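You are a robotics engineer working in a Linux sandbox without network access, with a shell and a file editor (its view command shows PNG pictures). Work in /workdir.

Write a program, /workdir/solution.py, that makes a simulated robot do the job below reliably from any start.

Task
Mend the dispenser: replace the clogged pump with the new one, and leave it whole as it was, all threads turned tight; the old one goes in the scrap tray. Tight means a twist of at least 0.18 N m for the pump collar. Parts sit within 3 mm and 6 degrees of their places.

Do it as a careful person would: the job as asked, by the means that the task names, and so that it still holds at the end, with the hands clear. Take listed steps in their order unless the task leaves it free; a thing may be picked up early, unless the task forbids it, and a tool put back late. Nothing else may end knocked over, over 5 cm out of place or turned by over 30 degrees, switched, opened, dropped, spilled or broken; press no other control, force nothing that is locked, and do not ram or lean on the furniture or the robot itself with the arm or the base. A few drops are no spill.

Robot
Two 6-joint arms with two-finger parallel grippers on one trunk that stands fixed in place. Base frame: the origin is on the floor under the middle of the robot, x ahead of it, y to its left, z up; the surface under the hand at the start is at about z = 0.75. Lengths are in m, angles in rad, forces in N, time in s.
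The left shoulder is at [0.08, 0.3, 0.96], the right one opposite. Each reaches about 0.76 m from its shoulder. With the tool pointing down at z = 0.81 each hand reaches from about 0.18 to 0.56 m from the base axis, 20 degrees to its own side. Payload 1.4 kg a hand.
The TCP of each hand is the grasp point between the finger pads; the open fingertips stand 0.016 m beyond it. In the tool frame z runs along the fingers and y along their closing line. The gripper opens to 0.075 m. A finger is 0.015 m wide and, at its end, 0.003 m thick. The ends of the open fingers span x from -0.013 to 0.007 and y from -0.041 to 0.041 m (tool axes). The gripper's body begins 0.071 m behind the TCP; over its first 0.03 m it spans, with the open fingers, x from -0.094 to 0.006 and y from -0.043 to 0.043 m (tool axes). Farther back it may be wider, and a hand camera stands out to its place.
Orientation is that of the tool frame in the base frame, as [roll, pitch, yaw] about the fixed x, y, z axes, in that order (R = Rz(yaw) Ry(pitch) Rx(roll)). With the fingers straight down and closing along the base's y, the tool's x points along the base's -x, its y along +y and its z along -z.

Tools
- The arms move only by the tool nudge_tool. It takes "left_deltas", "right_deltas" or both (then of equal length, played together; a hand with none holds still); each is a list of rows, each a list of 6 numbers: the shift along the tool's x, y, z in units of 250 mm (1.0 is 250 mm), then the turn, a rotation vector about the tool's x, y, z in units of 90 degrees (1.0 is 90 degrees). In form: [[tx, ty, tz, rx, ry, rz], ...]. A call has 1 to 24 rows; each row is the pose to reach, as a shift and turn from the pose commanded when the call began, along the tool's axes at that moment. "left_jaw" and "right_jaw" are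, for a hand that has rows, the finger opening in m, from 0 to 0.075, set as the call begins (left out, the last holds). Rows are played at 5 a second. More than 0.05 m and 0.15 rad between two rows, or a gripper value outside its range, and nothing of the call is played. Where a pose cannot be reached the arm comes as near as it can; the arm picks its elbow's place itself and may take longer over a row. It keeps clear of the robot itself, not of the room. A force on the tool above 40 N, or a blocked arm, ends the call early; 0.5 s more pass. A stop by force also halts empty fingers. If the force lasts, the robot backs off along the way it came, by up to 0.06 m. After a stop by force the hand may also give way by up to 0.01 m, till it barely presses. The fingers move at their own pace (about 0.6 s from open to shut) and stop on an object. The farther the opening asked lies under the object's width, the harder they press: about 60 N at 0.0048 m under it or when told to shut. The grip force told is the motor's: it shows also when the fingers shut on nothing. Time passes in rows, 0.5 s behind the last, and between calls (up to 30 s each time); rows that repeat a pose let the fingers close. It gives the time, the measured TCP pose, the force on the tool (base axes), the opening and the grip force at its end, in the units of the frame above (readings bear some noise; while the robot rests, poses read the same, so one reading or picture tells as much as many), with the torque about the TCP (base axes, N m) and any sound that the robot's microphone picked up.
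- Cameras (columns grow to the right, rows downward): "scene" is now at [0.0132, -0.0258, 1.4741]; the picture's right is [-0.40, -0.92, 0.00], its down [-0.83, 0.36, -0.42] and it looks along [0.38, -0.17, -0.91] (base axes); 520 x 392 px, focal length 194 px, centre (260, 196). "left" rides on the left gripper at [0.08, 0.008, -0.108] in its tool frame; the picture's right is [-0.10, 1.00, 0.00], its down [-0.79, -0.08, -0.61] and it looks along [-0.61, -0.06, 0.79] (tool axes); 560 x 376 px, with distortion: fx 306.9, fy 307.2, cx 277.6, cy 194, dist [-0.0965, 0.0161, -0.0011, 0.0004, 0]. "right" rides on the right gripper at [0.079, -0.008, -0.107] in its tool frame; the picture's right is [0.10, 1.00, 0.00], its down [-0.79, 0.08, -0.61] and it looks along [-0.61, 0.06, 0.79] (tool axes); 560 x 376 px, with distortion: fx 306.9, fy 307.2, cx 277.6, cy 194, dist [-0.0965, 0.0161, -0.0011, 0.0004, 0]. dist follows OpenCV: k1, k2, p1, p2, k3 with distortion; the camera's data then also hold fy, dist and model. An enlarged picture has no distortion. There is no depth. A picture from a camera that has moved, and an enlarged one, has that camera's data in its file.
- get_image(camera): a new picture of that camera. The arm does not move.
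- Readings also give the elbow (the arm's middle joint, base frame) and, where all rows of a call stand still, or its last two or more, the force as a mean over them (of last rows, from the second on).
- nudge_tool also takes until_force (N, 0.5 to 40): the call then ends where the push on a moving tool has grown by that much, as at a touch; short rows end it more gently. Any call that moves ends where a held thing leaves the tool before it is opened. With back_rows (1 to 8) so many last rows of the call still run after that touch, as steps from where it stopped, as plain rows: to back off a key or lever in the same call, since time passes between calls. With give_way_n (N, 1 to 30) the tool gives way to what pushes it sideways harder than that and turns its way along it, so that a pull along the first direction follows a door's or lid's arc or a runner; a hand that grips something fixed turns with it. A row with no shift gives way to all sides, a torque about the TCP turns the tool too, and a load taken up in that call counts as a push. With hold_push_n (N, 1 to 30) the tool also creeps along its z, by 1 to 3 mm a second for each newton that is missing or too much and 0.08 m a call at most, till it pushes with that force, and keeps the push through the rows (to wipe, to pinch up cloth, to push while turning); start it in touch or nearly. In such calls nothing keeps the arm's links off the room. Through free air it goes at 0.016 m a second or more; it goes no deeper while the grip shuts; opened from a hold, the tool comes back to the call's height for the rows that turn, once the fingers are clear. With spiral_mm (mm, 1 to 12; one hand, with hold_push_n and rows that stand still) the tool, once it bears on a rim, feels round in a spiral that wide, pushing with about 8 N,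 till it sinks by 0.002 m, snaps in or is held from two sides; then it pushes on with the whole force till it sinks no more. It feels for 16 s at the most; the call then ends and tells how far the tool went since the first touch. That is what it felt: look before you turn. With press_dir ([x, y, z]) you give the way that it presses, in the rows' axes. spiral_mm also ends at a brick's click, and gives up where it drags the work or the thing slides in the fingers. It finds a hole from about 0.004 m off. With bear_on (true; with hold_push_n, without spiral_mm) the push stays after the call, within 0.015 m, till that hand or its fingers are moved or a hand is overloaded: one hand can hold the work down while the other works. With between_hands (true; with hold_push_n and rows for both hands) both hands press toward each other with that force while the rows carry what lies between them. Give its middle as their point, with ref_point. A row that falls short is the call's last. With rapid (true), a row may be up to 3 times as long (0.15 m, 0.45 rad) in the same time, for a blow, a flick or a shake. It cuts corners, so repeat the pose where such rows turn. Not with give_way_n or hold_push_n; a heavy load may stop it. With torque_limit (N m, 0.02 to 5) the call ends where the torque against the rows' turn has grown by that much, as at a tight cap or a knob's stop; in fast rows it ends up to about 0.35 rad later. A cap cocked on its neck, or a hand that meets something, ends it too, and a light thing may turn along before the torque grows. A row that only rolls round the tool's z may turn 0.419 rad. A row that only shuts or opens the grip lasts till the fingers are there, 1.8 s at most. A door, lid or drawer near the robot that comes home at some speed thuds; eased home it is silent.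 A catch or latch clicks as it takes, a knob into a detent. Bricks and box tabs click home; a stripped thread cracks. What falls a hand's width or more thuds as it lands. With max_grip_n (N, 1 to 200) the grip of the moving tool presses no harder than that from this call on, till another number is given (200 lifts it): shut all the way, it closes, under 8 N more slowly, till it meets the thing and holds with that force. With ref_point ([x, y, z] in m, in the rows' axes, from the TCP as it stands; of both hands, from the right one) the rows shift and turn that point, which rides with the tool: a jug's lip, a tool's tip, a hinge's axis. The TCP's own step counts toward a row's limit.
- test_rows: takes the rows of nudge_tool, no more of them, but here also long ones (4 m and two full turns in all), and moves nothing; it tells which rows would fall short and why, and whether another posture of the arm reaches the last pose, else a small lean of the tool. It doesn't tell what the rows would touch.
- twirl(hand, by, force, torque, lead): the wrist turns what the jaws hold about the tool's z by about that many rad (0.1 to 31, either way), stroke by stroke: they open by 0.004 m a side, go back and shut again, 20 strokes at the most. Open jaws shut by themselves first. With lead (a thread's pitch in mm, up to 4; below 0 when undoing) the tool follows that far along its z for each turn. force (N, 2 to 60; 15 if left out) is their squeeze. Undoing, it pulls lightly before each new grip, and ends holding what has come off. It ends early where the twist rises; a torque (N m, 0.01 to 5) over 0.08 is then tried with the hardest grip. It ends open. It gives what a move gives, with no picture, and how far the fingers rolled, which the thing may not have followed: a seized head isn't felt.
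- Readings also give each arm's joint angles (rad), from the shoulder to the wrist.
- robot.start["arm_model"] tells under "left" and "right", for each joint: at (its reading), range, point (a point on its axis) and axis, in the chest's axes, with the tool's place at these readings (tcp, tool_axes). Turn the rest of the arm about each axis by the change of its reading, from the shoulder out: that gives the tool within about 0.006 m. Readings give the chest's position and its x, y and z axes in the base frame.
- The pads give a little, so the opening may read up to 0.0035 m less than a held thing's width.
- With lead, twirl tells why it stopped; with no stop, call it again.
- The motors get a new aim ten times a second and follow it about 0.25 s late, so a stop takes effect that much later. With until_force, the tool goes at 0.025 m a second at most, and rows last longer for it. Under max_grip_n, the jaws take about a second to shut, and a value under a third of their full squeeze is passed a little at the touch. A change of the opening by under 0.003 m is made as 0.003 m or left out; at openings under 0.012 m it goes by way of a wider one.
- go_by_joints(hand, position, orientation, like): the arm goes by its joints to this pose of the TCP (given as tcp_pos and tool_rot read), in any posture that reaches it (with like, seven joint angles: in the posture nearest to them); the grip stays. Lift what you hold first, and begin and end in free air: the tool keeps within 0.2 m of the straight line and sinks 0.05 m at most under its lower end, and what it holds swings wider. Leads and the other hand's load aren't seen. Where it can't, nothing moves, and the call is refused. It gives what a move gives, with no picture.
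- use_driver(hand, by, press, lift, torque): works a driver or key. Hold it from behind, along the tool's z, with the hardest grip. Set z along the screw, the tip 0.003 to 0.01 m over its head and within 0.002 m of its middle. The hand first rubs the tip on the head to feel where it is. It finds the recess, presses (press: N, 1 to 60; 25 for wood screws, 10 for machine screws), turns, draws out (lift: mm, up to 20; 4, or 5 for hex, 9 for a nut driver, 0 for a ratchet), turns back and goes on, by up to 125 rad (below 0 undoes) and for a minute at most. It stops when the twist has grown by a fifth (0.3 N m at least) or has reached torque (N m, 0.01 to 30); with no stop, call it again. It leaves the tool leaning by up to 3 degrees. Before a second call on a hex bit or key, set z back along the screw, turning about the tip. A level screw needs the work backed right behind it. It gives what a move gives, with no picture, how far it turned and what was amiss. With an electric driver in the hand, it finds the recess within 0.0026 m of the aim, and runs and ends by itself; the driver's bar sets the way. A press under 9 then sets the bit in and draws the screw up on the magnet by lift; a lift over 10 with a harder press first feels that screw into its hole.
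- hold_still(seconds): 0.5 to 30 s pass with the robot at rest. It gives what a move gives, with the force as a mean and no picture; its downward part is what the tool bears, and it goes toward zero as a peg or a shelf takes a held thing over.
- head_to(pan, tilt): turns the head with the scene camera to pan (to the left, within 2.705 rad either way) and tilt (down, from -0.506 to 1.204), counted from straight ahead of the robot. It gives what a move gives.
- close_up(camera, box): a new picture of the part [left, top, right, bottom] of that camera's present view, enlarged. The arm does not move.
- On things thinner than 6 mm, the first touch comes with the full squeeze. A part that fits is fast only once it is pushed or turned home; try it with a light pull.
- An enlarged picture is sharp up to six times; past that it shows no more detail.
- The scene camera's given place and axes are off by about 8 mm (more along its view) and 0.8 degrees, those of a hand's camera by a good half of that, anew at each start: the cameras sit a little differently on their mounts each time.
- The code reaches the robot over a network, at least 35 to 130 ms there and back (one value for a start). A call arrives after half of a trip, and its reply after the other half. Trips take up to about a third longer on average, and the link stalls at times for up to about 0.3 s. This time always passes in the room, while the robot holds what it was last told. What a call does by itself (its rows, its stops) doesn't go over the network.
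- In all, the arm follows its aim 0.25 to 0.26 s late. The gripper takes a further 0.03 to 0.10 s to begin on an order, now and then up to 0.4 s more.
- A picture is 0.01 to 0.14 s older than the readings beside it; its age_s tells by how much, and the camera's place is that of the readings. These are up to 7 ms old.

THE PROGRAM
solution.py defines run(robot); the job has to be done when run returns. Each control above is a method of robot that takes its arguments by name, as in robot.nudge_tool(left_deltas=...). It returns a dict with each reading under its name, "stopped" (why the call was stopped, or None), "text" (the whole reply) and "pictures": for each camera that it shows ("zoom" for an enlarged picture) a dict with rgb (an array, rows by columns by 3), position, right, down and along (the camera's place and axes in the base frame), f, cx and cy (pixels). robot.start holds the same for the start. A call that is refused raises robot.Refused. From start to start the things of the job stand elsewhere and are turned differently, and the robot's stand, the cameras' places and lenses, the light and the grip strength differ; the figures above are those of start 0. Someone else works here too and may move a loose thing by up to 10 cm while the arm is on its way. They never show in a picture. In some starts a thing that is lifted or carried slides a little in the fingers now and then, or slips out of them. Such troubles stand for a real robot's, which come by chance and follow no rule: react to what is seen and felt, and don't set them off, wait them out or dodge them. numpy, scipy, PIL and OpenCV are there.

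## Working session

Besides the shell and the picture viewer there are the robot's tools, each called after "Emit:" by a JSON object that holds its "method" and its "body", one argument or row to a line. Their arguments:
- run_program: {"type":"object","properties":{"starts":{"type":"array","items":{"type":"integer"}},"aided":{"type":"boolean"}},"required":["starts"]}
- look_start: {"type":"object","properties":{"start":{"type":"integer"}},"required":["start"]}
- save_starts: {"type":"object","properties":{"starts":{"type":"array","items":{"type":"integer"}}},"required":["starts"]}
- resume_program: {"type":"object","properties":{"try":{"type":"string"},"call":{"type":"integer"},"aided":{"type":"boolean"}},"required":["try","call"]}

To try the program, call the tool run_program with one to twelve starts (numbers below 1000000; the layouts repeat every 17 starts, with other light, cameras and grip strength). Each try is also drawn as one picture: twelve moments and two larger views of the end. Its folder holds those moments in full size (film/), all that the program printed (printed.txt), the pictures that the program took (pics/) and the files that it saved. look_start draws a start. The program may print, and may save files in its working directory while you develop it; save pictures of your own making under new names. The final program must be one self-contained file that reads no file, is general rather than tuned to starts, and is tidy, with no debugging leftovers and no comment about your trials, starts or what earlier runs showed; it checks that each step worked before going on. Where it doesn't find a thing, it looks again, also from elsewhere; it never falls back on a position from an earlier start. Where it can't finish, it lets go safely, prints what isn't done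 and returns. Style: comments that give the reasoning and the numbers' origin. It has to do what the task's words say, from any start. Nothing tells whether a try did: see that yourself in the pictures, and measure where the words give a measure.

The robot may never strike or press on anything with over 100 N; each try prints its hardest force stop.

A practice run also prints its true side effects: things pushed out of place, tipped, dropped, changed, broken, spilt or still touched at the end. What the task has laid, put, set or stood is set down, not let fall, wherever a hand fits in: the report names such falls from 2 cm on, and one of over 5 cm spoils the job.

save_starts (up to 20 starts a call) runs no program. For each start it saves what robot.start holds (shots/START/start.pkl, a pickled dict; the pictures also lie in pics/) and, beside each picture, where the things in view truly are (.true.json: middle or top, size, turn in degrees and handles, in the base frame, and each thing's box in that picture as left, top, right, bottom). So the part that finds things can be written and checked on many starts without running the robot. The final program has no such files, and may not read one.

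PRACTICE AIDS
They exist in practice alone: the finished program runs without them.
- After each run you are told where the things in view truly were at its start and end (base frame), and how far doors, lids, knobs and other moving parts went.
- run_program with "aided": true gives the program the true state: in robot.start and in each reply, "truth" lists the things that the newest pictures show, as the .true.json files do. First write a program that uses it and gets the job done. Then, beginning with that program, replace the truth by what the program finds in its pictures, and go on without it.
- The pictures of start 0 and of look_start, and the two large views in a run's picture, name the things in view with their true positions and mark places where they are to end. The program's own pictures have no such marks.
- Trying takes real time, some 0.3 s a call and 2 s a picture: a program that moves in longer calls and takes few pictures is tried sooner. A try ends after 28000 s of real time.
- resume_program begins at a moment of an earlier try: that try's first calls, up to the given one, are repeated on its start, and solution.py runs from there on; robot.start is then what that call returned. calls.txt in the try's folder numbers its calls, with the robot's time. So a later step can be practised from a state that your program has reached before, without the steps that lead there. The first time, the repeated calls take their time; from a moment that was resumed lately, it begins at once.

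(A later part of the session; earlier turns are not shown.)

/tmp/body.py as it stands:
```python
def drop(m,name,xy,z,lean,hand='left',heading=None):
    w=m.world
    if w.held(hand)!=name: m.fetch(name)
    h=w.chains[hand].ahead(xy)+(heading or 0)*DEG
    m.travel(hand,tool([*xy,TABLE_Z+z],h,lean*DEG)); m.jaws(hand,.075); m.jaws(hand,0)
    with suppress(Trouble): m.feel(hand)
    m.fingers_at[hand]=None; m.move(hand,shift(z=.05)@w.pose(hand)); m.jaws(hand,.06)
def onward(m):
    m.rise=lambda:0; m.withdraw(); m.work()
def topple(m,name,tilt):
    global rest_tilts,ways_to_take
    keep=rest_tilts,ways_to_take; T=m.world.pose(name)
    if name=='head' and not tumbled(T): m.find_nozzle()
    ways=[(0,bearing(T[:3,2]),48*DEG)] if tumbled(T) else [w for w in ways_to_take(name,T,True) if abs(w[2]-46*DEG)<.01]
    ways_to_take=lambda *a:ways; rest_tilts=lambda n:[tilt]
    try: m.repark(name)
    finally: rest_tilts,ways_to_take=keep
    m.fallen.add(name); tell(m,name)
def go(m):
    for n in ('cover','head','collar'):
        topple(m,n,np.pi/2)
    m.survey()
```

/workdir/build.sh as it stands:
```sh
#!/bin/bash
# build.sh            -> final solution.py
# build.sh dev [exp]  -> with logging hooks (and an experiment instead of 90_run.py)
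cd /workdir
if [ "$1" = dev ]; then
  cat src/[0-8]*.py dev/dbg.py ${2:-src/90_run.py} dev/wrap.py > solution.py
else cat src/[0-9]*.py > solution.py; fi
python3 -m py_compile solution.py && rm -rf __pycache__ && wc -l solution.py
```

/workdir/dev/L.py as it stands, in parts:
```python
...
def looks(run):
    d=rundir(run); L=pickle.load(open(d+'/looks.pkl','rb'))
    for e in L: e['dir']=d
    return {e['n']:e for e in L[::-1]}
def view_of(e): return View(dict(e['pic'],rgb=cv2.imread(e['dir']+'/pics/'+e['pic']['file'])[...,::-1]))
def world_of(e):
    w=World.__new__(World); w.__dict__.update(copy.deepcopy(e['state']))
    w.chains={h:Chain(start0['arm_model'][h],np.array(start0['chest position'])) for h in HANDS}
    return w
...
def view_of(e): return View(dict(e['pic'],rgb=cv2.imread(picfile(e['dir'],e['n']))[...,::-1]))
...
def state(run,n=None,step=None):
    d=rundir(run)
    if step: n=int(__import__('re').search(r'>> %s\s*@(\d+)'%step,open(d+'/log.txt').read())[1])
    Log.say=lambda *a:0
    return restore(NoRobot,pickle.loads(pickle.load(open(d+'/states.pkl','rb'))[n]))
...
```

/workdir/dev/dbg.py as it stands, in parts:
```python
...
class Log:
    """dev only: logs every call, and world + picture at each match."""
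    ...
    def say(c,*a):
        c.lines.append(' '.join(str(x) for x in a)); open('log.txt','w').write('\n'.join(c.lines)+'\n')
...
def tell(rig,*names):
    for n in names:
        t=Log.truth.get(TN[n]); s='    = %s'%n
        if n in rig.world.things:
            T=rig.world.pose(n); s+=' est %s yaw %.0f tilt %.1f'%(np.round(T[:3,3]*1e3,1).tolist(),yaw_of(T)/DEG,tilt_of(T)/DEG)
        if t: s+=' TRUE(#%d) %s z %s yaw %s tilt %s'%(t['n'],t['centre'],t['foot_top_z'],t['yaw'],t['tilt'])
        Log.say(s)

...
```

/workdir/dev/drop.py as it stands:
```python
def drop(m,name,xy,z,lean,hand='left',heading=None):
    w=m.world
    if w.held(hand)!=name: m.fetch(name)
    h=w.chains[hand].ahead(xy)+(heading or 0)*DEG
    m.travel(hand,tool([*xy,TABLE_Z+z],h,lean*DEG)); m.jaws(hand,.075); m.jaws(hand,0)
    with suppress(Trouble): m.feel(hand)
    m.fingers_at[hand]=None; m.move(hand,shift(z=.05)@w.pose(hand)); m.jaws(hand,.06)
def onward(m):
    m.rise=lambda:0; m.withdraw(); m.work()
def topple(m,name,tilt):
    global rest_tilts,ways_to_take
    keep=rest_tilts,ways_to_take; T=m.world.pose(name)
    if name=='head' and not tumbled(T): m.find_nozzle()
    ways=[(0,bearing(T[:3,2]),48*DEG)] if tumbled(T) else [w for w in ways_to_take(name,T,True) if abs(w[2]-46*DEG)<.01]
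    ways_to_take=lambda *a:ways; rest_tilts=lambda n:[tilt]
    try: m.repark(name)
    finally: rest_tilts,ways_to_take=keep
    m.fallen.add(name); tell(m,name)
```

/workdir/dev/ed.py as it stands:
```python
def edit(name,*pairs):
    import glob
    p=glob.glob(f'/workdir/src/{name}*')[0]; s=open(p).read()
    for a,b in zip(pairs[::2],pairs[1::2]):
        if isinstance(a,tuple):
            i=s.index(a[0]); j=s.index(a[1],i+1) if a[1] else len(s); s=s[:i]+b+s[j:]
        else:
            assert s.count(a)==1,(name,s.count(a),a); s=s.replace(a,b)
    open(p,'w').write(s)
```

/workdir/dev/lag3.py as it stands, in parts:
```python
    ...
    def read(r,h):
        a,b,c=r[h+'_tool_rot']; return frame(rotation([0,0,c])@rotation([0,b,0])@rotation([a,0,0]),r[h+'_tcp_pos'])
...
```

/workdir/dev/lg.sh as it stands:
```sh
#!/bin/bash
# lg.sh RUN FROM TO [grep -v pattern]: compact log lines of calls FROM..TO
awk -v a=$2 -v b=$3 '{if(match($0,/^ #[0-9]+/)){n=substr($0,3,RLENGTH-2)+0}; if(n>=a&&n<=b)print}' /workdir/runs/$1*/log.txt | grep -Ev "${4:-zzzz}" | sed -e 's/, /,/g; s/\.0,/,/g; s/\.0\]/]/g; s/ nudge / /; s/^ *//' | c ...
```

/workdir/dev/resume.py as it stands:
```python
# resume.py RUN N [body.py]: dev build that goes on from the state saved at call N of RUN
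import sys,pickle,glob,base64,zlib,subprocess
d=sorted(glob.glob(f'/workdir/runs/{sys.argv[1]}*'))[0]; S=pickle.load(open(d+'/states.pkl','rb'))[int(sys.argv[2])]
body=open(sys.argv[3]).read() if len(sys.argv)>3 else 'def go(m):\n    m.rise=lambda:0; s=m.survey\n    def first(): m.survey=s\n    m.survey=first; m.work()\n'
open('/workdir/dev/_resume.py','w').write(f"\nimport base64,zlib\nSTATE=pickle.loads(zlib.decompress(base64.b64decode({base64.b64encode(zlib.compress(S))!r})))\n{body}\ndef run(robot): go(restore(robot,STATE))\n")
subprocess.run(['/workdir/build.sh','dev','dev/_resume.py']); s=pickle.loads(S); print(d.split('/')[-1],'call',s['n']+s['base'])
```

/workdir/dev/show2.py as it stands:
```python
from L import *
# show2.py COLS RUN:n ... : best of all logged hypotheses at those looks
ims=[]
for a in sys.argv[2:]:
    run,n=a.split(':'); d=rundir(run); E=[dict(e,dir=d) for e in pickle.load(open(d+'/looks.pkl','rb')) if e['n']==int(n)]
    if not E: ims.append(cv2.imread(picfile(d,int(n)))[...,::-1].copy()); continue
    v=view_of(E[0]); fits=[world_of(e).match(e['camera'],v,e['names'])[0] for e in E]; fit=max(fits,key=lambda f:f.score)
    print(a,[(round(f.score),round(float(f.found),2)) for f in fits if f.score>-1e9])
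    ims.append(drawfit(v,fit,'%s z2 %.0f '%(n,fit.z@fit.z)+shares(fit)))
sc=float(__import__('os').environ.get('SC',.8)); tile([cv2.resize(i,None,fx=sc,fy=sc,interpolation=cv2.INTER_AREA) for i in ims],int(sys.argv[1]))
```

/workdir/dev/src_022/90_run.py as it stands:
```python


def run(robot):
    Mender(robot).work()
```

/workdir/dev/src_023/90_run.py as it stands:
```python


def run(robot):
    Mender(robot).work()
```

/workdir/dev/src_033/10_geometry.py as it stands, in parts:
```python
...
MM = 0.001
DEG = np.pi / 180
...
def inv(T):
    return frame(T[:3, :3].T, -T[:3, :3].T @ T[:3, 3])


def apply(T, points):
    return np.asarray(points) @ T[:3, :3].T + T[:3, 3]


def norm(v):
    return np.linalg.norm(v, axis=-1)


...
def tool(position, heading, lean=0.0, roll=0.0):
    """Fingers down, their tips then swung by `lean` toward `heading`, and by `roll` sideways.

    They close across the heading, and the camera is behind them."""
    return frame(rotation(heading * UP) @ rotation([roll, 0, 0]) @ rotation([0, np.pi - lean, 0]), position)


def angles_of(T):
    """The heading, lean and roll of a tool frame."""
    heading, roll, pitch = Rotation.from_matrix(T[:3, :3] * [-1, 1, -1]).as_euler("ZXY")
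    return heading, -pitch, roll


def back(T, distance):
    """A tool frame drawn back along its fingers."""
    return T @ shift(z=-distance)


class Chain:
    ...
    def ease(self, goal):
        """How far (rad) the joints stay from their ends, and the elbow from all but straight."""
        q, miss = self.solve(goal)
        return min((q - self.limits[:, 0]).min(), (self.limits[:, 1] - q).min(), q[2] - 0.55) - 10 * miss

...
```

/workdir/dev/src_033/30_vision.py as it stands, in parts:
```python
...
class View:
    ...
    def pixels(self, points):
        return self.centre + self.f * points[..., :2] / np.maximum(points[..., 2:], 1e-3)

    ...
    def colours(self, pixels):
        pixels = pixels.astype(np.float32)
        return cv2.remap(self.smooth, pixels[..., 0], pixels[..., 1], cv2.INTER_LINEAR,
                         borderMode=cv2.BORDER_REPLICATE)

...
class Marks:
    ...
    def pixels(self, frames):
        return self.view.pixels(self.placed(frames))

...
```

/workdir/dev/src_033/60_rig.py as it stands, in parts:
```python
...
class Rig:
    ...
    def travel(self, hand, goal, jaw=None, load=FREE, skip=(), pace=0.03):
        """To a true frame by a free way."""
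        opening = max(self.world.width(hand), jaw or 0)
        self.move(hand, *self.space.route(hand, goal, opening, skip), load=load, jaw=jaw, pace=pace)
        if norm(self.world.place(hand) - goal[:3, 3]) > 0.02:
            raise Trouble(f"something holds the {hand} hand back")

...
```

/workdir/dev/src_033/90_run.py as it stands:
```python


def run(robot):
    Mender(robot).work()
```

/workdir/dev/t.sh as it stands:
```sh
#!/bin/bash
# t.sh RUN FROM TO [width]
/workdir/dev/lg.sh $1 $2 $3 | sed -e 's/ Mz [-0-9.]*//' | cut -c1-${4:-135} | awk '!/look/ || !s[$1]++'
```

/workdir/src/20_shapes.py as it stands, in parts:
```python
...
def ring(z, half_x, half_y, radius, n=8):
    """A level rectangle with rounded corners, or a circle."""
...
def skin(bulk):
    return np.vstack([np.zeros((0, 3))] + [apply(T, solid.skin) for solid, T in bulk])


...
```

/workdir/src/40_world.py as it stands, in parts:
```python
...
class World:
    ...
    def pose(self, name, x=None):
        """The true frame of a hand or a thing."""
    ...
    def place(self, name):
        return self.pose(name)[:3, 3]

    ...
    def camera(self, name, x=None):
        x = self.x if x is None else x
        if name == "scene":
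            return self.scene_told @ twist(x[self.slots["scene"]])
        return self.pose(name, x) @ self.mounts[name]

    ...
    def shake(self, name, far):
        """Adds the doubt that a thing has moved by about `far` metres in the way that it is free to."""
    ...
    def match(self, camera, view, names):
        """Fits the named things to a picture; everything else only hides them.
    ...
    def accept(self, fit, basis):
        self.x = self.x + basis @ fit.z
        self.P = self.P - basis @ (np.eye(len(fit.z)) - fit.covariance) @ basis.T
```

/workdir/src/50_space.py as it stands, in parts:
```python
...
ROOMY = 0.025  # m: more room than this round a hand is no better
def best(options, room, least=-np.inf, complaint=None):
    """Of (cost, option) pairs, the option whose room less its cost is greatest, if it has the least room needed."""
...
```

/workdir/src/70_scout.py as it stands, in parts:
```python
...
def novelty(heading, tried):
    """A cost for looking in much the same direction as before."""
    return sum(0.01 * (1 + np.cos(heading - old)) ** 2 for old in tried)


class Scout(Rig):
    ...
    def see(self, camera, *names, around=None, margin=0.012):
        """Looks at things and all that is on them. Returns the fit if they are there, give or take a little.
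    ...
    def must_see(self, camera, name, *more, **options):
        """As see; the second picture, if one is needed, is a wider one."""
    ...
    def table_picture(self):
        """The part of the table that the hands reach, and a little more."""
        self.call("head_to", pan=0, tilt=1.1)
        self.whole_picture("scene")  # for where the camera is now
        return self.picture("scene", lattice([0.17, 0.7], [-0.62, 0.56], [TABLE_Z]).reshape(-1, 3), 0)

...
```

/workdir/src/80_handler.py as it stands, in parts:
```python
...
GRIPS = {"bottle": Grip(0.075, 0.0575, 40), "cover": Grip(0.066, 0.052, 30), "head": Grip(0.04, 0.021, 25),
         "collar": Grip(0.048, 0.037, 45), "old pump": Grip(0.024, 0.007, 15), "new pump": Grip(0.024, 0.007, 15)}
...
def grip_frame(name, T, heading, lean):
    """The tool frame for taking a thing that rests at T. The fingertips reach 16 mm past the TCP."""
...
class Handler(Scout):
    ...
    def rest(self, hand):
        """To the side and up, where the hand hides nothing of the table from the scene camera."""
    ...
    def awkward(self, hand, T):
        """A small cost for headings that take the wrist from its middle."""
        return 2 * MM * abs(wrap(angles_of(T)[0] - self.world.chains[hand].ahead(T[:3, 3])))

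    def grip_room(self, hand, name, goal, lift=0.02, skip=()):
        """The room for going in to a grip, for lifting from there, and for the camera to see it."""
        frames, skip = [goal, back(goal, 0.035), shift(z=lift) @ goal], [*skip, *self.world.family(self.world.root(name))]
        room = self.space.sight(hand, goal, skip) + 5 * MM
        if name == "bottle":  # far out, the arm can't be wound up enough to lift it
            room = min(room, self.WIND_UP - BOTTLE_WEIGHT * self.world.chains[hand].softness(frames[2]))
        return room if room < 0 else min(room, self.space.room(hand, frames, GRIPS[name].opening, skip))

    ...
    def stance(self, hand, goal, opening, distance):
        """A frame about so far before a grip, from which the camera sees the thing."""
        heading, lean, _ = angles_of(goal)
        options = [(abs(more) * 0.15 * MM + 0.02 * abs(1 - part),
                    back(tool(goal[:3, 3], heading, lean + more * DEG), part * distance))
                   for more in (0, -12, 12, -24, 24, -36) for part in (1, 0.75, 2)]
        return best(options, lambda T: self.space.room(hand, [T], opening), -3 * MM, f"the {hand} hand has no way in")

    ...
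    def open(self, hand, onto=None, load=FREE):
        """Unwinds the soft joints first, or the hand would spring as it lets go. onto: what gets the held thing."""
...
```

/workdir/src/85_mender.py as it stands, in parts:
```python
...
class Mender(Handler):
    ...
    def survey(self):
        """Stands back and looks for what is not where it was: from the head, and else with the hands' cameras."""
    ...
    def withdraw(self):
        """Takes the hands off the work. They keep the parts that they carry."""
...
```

```bash
cd /workdir/dev && ./t.sh 037 14 36 120 | head -30; cat > /tmp/b.py <<'E'
from L import *
m=state('033_start83',301); w=m.world; c=w.chains['left']
for xy in ((.3,.3),(.38,.3),(.44,.3),(.5,.3)):
  print(xy)
  for lean in (48,-35,-28,-14):
    print('%4d'%lean,' '.join('%4d'%(120*(c.ease(tool([*xy,.77],h*DEG,lean*DEG))-.08)) for h in range(-140,141,20)))
E
PYTHONPATH=.:$PYTHONPATH python3 /tmp/b.py
```

```text
#14 t447 l 1x[0,0,0,0,0,0] {'max_grip_n': 30,'left_jaw': 0.0} p [336.8,402.4,822.8] F [0.6,0.7,-0.4] w 51.7 g 26 
#15 t448 l 3x[-14,-0.2,-13.9,0,0.1,0.1]  p [334.9,400.7,840.8] F [1,0.7,-3.1] w 51.7 g 26 
#16 look left x1.4 z2 1 cover 0.80/24
>> park left @16 t448
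>> set_down left @16 t448
#17 t456 l 21x[25.5,23.6,27.8,-5.4,76.3,-65.4]  p [326,425.5,804.7] F [-0.1,-1,-0.5] w 51.7 g 26 
#18 look left x1.4 z2 0 cover 0.85/27
#19 t457 l 1x[-0.5,2.2,0.4,-0,0.7,-0.4]  p [324.1,425.4,803.8] F [-0.2,-1,-1] w 51.7 g 25 
#20 t458 l 2x[-1.8,-0.8,3.7,0.1,-0.3,-0]  p [324.5,423.8,800.7] F [-0.6,0.2,1.7] w 51.7 g 26 
#21 t459 l 2x[-3,-0.9,2.7,0.3,-0.4,-0]  p [324.3,424.7,796.4] F [1.6,2.3,-1.1] w 51.7 g 26 
#22 t460 l 2x[-2.3,-0.8,3.2,-0.2,0,0.2]  p [325.2,424.8,793.3] F [-0.5,-1,0.9] w 51.7 g 26 
#23 t461 l 1x[-2.3,0.1,3.2,-0.1,-0.1,0.1]  p [325.1,425.1,789.4] F [-0.9,-1.1,-0.8] w 51.7 g 25 
#24 t462 l 2x[-2.1,0.1,3.4,-0.1,-0.1,0.2]  p [325.9,424.9,785] F [0.6,1.9,-1.6] w 51.7 g 26 
#25 t463 l 2x[-2.4,0.8,3.2,-0,-0.1,0.1]  p [325.6,424.9,783.8] F [-0.6,-0.3,1] w 51.7 g 26 
#26 t464 l 2x[-2.3,0.5,3.2,-0.3,0.1,0.1]  p [325.8,424.2,783.1] F [-1,-0.7,2.3] w 51.7 g 26 
#27 t465 l 2x[-2.9,0.5,2.8,-0.2,-0.3,-0]  p [326.1,422.5,781.9] F [0.2,1.2,2.7] w 51.7 g 26 
#28 t466 l 2x[-4.4,0.3,1.7,-0.3,-1.2,0.4]  p [325.4,422.8,781] F [0.3,2.2,4.5] w 51.7 g 26 
LOWER -8.7
#29 t467 l 2x[11,-1.9,-7.8,0.9,2.4,-0.8]  p [325,419.8,781.6] F [-1.1,-1.3,1] w 51.7 g 26 
#30 t468 l 1x[0,0,0,0,0,0] {'left_jaw': 0.066} p [324.8,420.8,781.8] F [-0.6,0.1,-0.3] w 65.8 g 0 
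#31 look left x1.4 z2 3 cover 0.39/2
#33 t471 l 6x[1.8,-0.5,-39.6,-0.2,0.3,-0.4]  p [321.2,443.5,815.6] F [0.4,0.3,-0.8] w 65.8 g 0 
#34 look left x1.8 z2 1 cover 0.30/-8
#35 t476 l 20x[120.5,63.1,-139.5,-8.8,-55,78.9]  p [260.6,419.6,999.6] F [-0.2,0.2,-1.7] w 65.8 g 0 
= cover est [336.7,348.7,777] yaw -166 tilt 90.0 TRUE(#35) [0.326,0.381,0.776] z [0.743,0.809] yaw 13.0 tilt 90
= cover est [336.7,348.7,777] yaw -166 tilt 90.0 TRUE(#35) [0.326,0.381,0.776] z [0.743,0.809] yaw 13.0 tilt 90
>> find_nozzle  @35 t476
#36 t480 l 14x[49.7,-145.6,165.5,24,11.5,71.1] {'left_jaw': 0.04} p [356.7,310.8,830.5] F [-0.8,0.5,-0.5] w 39.8 g 0 
(0.3, 0.3)
  48 -183 -130  -62   10   37    8  -10  -43  -10    8   37   10  -63 -131 -183
 -35    1   42   72   89   65   47   37   33   37   48   65   89   72   41    1
 -28   -5   40   67   91   78   63   53   50   53   63   78   91   67   40   -5
 -14  -34   27   59   76   91   92   86   84   86   92   91   76   59   26  -35
(0.38, 0.3)
  48 -177 -118  -40   27   71   44   27   22   27   44   71   27  -41 -118 -177
 -35  -34   34   83   71   40   17    1   -3    1   17   40   71   83   33  -35
 -28  -39   28   75   81   55   35   22   18   22   35   55   81   74   28  -40
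 -14  -56   15   59   98   82   69   62   59   62   70   82   98   59   15  -56
(0.44, 0.3)
  48 -165 -111  -29   35   79   73   57   51   57   73   79   35  -29 -111 -165
 -35  -54   23   74   53   14  -54 -110 -114 -110  -53   14   53   74   23  -54
 -28  -55   19   67   64   32    4  -33  -88  -33    4   32   64   67   19  -55
 -14  -65   10   54   81   62   47   37   34   37   47   62   81   54   10  -65
(0.5, 0.3)
  48 -210 -169  -20   41   80  102   88   83   89  102   80   41  -20 -170 -210
 -35  -66   15   67   26  -74 -138 -163 -170 -162 -138  -74   26   67   15  -67
 -28  -66   13   61   39  -34 -107 -134 -142 -134 -107  -33   39   61   13  -66
 -14  -72    6   50   58   34    8  -65  -79  -65    8   34   58   50    6  -72
```

```bash
cd /workdir/dev && cat > /tmp/e.py <<'E'
from ed import edit
edit('80','''    ways += [(ROOMY, (heading, lean)) for heading in headings for lean in (48, 36, 24, 12, 0, -12, -24)
             if anyhow and (lean > 30 or name != "head")]''','''    ways += [(ROOMY + abs(lean) * 0.1 * MM, (heading, lean)) for heading in headings for lean in range(-24, 49, 12)
             if anyhow and (lean >= 0 or name != "head")]''')
edit('85','for off in np.arange(-80, 81, 20) * DEG]','for off in np.arange(-120, 121, 20) * DEG]')
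E
PYTHONPATH=.:$PYTHONPATH python3 /tmp/e.py; SC=0.8 python3 show2.py 2 037:18 037:31 037:34 037:16
```

```text
037:18 [(27, 0.85)]
037:31 [(1, 0.39), (34, 0.88)]
037:34 [(-9, 0.3), (30, 0.73)]
037:16 [(24, 0.8)]
```

View /workdir/m.png

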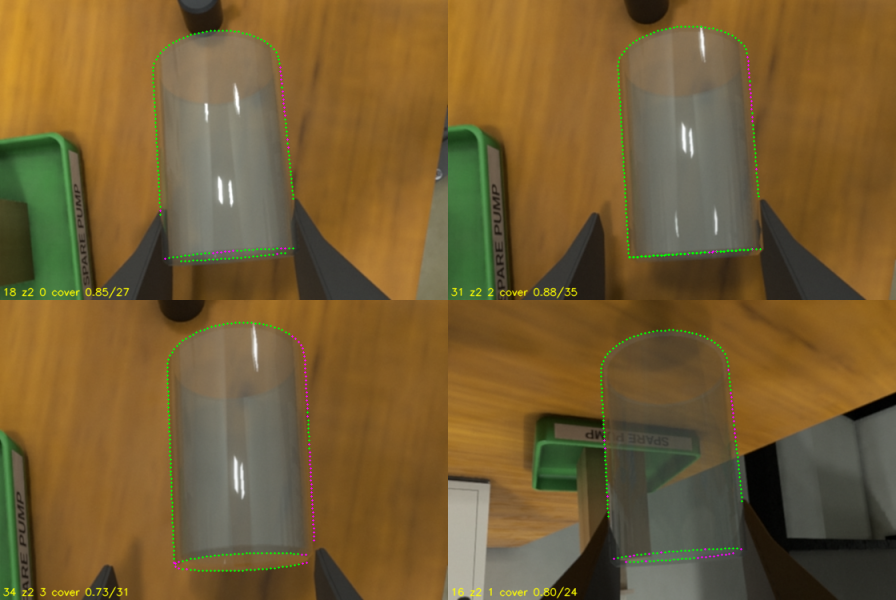

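```bash
cd /workdir/dev && cat > /tmp/e.py <<'E'
from ed import edit
edit('85',('    def find_nozzle(self):','            turn = nozzle_turn'),'''    def look_over(self, name, tried=()):
        """A close picture of a part, aslant to its axis and from another side than those tried."""
        world, T, opening = self.world, self.world.pose(name), GRIPS[name].opening
        if tried or norm(world.place("left") - T[:3, 3]) > 0.09:
            goals = [grip_frame(name, T, heading, 12 * DEG) for heading in np.arange(0, 360, 15) * DEG]
            options = [(self.awkward("left", goal) + novelty(angles_of(goal)[0], tried) + 0.03 * abs(goal[:3, 1] @ T[:3, 2]), goal)
                       for goal in goals]
            goal = best(options, lambda goal: self.grip_room("left", name, back(goal, 0.03)))
            self.travel("left", self.stance("left", goal, opening, 0.06), jaw=opening)
            self.must_see("left", name, margin=0.035)
        return self.must_see("left", name, around=world.skin(name), margin=0.02).view

    def find_nozzle(self):
        """Looks at the head, from other sides if need be, till it is plain where its nozzle points."""
        world, tried = self.world, []
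        for _ in range(4):
            view = self.look_over("head", tried)
            tried.append(angles_of(world.pose("left"))[0])
''')
E
PYTHONPATH=.:$PYTHONPATH python3 /tmp/e.py
cat drop.py > /tmp/body.py; cat >> /tmp/body.py <<'E'
def views(m):
    for n in ('cover','head','collar'):
        m.look_over(n); Log.say('VIEW',n,Log.n); tell(m,n)
    m.rest('left'); m.table_picture()
    for n in ('cover','head','collar'): m.see('scene',n,margin=.04); Log.say('VIEW scene',n,Log.n)
def go(m):
    m.fallen.add('cover')
    for n in ('head','collar'): topple(m,n,np.pi/2)
    m.survey(); views(m)
    for n in ('cover','head','collar'): topple(m,n,np.pi)
    m.survey(); views(m)
E
python3 resume.py 037 35 /tmp/body.py
```

```text
2358 solution.py
037_start83 call 336
```

Emit:
{"method": "resume_program", "body": {
  "try": "037_start83",
  "call": 336,
  "aided": true
}}

```text
start 83: the program ran to its end; ended at 606 s after 91 calls; force stops 0; side effects: none; picture: runs/038_start83/film.png
truly, at the start (base frame, m): hand wash dispenser middle [0.394, 0.18, 0.81], turned -31.0 degrees; new pump middle [0.465, 0.445, 0.826], turned -74.0 degrees; pump head middle [0.392, 0.176, 0.904], turned -31.0 degrees; pump collar middle [0.394, 0.18, 0.867], turned -31.0 degrees; dust cover middle [0.394, 0.18, 0.884], turned -31.0 degrees; clogged pump middle [0.394, 0.18, 0.839], turned -31.0 degrees; disp scrap top [0.43, -0.233, 0.754], turned -79.0 degrees; scrap tray middle [0.43, -0.233, 0.759], turned -79.0 degrees; green spares tray middle [0.465, 0.445, 0.793], turned -74.0 degrees; leaflet middle [0.68, 0.179, 0.883], turned -86.0 degrees; fresh wet wipe middle [0.69, -0.241, 0.76], its own corners [[0.614, -0.222, 0.76], [0.615, -0.26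, 0.76], [0.765, -0.26, 0.76], [0.764, -0.222, 0.76]], 65% lying open; pack of wet wipes middle [0.69, -0.242, 0.759]; crumpled wet wipe middle [0.644, -0.126, 0.762], its own corners [[0.578, -0.087, 0.778], [0.61, -0.163, 0.753], [0.68, -0.18, 0.77], [0.669, -0.083, 0.753]], 54% lying open; dish cloth middle [0.593, -0.542, 0.751], its own corners [[0.498, -0.443, 0.751], [0.493, -0.631, 0.751], [0.681, -0.638, 0.751], [0.687, -0.45, 0.751]], 100% lying open; plastic basket middle [0.723, -0.193, 0.788], turned -90.0 degrees; folded wet wipe middle [0.758, -0.12, 0.755], its own corners [[0.725, -0.082, 0.753], [0.724, -0.082, 0.753], [0.725, -0.083, 0.754], [0.726, -0.082, 0.754]], 27% lying open
truly, at the end (base frame, m): hand wash dispenser middle [0.37, 0.156, 0.81], turned -54.0 degrees; new pump middle [0.465, 0.445, 0.826], turned -74.0 degrees; pump head middle [0.308, 0.301, 0.759], turned -36.0 degrees; pump collar middle [0.447, 0.327, 0.769], turned -168.0 degrees; dust cover middle [0.326, 0.381, 0.776], turned 13.0 degrees; clogged pump middle [0.427, -0.233, 0.764], turned -174.0 degrees; disp scrap top [0.43, -0.233, 0.754], turned -79.0 degrees; green spares tray middle [0.465, 0.445, 0.793], turned -74.0 degrees; scrap tray middle [0.43, -0.233, 0.759], turned -79.0 degrees; dish cloth middle [0.593, -0.542, 0.751], its own corners [[0.498, -0.443, 0.751], [0.493, -0.631, 0.751], [0.681, -0.638, 0.751], [0.687, -0.45, 0.751]], 100% lying open
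                  ~~~~~~^^^^^^^^^^^
  File "solution.py", line 2337, in topple
    try: m.repark(name)
         ~~~~~~~~^^^^^^
  File "solution.py", line 2296, in g
    r=f(self,*a,**k)
  File "solution.py", line 2027, in repark
    hand, goal, _ = self.choose_grip(HANDS, name, anyhow=True)
                    ~~~~~~~~~~~~~~~~^^^^^^^^^^^^^^^^^^^^^^^^^^
  File "solution.py", line 1474, in choose_grip
    return best(options, worth, 0, f"there is no room to take the {name}")
  File "solution.py", line 928, in best
    raise NoRoom(complaint)
<run_path>.NoRoom: there is no room to take the cover
```

```bash
cd /workdir && grep -E '^    = (cov|head|coll)|^!!|^>> (locate|survey|set_down)|Error|LOWER|VIEW' runs/038*/log.txt | cut -c1-150 | uniq
```

```text
    = head est [368.4, 300.7, 750.4] yaw -52 tilt 0.0 TRUE(#3) [0.364, 0.297, 0.761] z [0.75, 0.772] yaw -53.0 tilt 0
>> set_down left @18 t496
LOWER 0.4
    = head est [325.2, 300.0, 761.6] yaw -36 tilt 90.0 TRUE(#35) [0.308, 0.301, 0.759] z [0.743, 0.776] yaw -36.0 tilt 90
>> set_down left @49 t549
LOWER -0.0
    = collar est [442.7, 338.4, 769.0] yaw 13 tilt 90.0 TRUE(#64) [0.447, 0.327, 0.769] z [0.742, 0.796] yaw -168.0 tilt 90
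>> survey  @64 t585
VIEW cover 78
    = cover est [332.0, 345.9, 777.0] yaw -167 tilt 90.0 TRUE(#78) [0.326, 0.381, 0.776] z [0.743, 0.809] yaw 13.0 tilt 90
VIEW head 81
    = head est [312.7, 307.9, 761.5] yaw -35 tilt 90.0 TRUE(#81) [0.308, 0.301, 0.759] z [0.743, 0.776] yaw -36.0 tilt 90
VIEW collar 84
    = collar est [442.3, 338.5, 769.0] yaw 13 tilt 90.0 TRUE(#84) [0.447, 0.327, 0.769] z [0.742, 0.796] yaw -168.0 tilt 90
VIEW scene cover 89
VIEW scene head 90
VIEW scene collar 91
```

```bash
cd /workdir/dev && SC=0.66 python3 show2.py 3 038:78 038:81 038:84 038:89 038:90 038:91
```

```text
038:78 [(10, 0.6), (16, 0.69)]
038:81 [(81, 0.94)]
038:84 [(50, 0.86)]
038:89 [(13, 0.64)]
038:90 [(25, 0.88)]
038:91 [(17, 0.93)]
```

View /workdir/m.png

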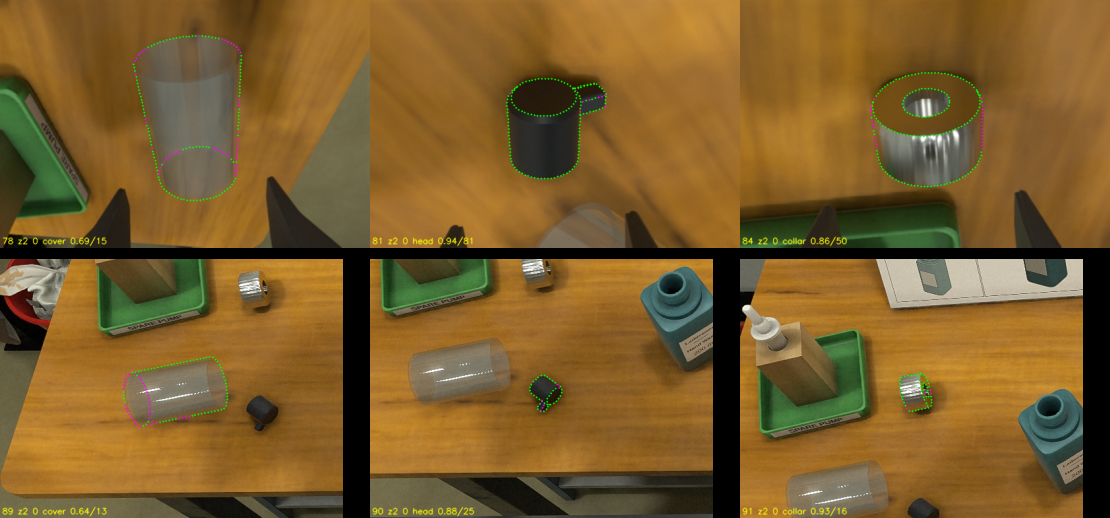

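```bash
cd /workdir/dev && cat > /tmp/b.py <<'E'
from L import *
def tint(v,T):
    out=[]
    for z in (0,.039,.078):
        pts=np.vstack([ring(z*1e3,r,r,r,4) for r in (5,10,15)]) if z!=.039 else np.vstack([ring(zz,3,3,3,2) for zz in(33,39,45)])
        c=v.colours(v.pixels(apply(T,pts))[None])[0]; m=np.median(c,0); out.append(m)
    side=np.cross(T[:3,2],apply(T,[0,0,.039])); side/=norm(side)
    pts=np.array([apply(T,[0,0,z])+s*side*.036 for z in np.linspace(0,.078,8) for s in(-1,1)])
    wood=np.median(v.colours(v.pixels(pts)[None])[0],0)
    ang=np.degrees(np.arccos(abs(T[:3,2]@apply(T,[0,0,.039]))/norm(apply(T,[0,0,.039]))))
    return 'ang %.0f R-B foot/mid/top %s  sat %s'%(ang,np.round([(m[0]-m[2])/(wood[0]-wood[2]) for m in out],2),np.round([np.log(m[0]/m[2])/np.log(wood[0]/wood[2]) for m in out],2))
import re
items=[('038',78),('038',89),('037',18),('037',31),('037',34)]
for d in sorted(glob.glob('/workdir/runs/033*')):
    t=open(d+'/log.txt').read(); i=t.index('>> fetch cover'); items+=[(d.split('/')[-1],int(n)) for n in re.findall(r'#(\d+) look left',t[i:i+2500])[:2]]
for run,n in items:
    e=looks(run)[n]; v=view_of(e); w=world_of(e); w.shake('cover',.003); f,b=w.match(e['camera'],v,['cover']); w.accept(f,b)
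    print(run[-8:],n,e['camera'],tint(v,inv(w.camera(e['camera']))@w.pose('cover')))
E
PYTHONPATH=.:$PYTHONPATH python3 /tmp/b.py
```

```text
038 78 left ang 56 R-B foot/mid/top [0.35 0.22 0.29]  sat [0.28 0.15 0.2 ]
038 89 scene ang 70 R-B foot/mid/top [0.34 0.17 0.35]  sat [0.27 0.12 0.26]
037 18 left ang 70 R-B foot/mid/top [0.56 0.17 0.31]  sat [0.39 0.12 0.3 ]
037 31 left ang 75 R-B foot/mid/top [0.55 0.12 0.19]  sat [0.37 0.08 0.16]
037 34 left ang 71 R-B foot/mid/top [0.52 0.12 0.77]  sat [0.39 0.08 0.73]
_start75 667 left ang 20 R-B foot/mid/top [0.43 0.28 0.27]  sat [0.41 0.24 0.23]
_start75 667 left ang 20 R-B foot/mid/top [0.43 0.28 0.27]  sat [0.41 0.24 0.23]
_start76 778 left ang 28 R-B foot/mid/top [0.65 0.38 0.4 ]  sat [0.66 0.27 0.27]
_start76 778 left ang 28 R-B foot/mid/top [0.65 0.38 0.4 ]  sat [0.66 0.27 0.27]
_start80 700 left ang 28 R-B foot/mid/top [0.62 0.29 0.24]  sat [0.69 0.23 0.18]
_start80 702 left ang 24 R-B foot/mid/top [0.69 0.36 0.23]  sat [0.8  0.3  0.17]
_start83 625 left ang 29 R-B foot/mid/top [0.72 0.35 0.33]  sat [0.73 0.25 0.23]
_start83 627 left ang 25 R-B foot/mid/top [0.71 0.26 0.24]  sat [0.76 0.2  0.18]
_start84 655 left ang 18 R-B foot/mid/top [0.4  0.45 0.33]  sat [0.32 0.34 0.26]
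_start84 657 left ang 24 R-B foot/mid/top [0.7  0.29 0.18]  sat [0.76 0.24 0.13]
_start85 648 left ang 17 R-B foot/mid/top [0.52 0.52 0.48]  sat [0.39 0.39 0.36]
_start85 650 left ang 22 R-B foot/mid/top [0.62 0.35 0.34]  sat [0.51 0.27 0.24]
_start93 638 left ang 30 R-B foot/mid/top [0.65 0.38 0.46]  sat [0.68 0.25 0.3 ]
_start93 638 left ang 30 R-B foot/mid/top [0.65 0.38 0.46]  sat [0.68 0.25 0.3 ]
_start97 701 left ang 29 R-B foot/mid/top [0.63 0.33 0.28]  sat [0.71 0.24 0.21]
_start97 703 left ang 26 R-B foot/mid/top [0.64 0.36 0.28]  sat [0.79 0.31 0.2 ]
```

```bash
cd /workdir/dev && sed -i 's/ways=\[(0,bearing(T\[:3,2\]),48\*DEG)\] if/ways=[(0,bearing(T[:3,2]),48*DEG),(0,bearing(-T[:3,2]),-35*DEG)] if/' drop.py && cat drop.py > /tmp/body.py; cat >> /tmp/body.py <<'E'
def views(m):
    for n in ('cover','head','collar'):
        m.look_over(n); Log.say('VIEW',n,Log.n); tell(m,n)
    m.rest('left'); m.table_picture()
    for n in ('cover','head','collar'): m.see('scene',n,margin=.04); Log.say('VIEW scene',n,Log.n)
def go(m):
    m.fallen|={'cover','head','collar'}
    for n in ('cover','head','collar'):
        try: topple(m,n,np.pi)
        except Trouble as t: Log.say('!!',t); m.withdraw()
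    m.survey(); views(m); m.survey()
E
grep '^>>' ../runs/038*/log.txt | tail -3;  python3 resume.py 038 91 /tmp/body.py
```

```text
>> set_down left @49 t549
>> survey  @64 t585
>> repark cover @91 t605
2358 solution.py
038_start83 call 427
```

```bash
cd /workdir; ls; ls runs | tail -8; wc -l src/*; cat build.sh; cat dev/drop.py
```

```text
build.sh
dev
m.png
m2.png
mont.py
pics
runs
shots
solution.py
src
start0
033_start85
033_start93
033_start97
034_start80
035_start83
036_start83
037_start83
038_start83
   184 src/10_geometry.py
   169 src/20_shapes.py
   296 src/30_vision.py
   261 src/40_world.py
   175 src/50_space.py
   120 src/60_rig.py
   153 src/70_scout.py
   238 src/80_handler.py
   614 src/85_mender.py
     4 src/90_run.py
  2214 total
#!/bin/bash
# build.sh            -> final solution.py
# build.sh dev [exp]  -> with logging hooks (and an experiment instead of 90_run.py)
cd /workdir
if [ "$1" = dev ]; then
  cat src/[0-8]*.py dev/dbg.py ${2:-src/90_run.py} dev/wrap.py > solution.py
else cat src/[0-9]*.py > solution.py; fi
python3 -m py_compile solution.py && rm -rf __pycache__ && wc -l solution.py
def drop(m,name,xy,z,lean,hand='left',heading=None):
    w=m.world
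    if w.held(hand)!=name: m.fetch(name)
    h=w.chains[hand].ahead(xy)+(heading or 0)*DEG
    m.travel(hand,tool([*xy,TABLE_Z+z],h,lean*DEG)); m.jaws(hand,.075); m.jaws(hand,0)
    with suppress(Trouble): m.feel(hand)
    m.fingers_at[hand]=None; m.move(hand,shift(z=.05)@w.pose(hand)); m.jaws(hand,.06)
def onward(m):
    m.rise=lambda:0; m.withdraw(); m.work()
def topple(m,name,tilt):
    global rest_tilts,ways_to_take
    keep=rest_tilts,ways_to_take; T=m.world.pose(name)
    if name=='head' and not tumbled(T): m.find_nozzle()
    ways=[(0,bearing(T[:3,2]),48*DEG),(0,bearing(-T[:3,2]),-35*DEG)] if tumbled(T) else [w for w in ways_to_take(name,T,True) if abs(w[2]-46*DEG)<.01]
    ways_to_take=lambda *a:ways; rest_tilts=lambda n:[tilt]
    try: m.repark(name)
    finally: rest_tilts,ways_to_take=keep
    m.fallen.add(name); tell(m,name)
```

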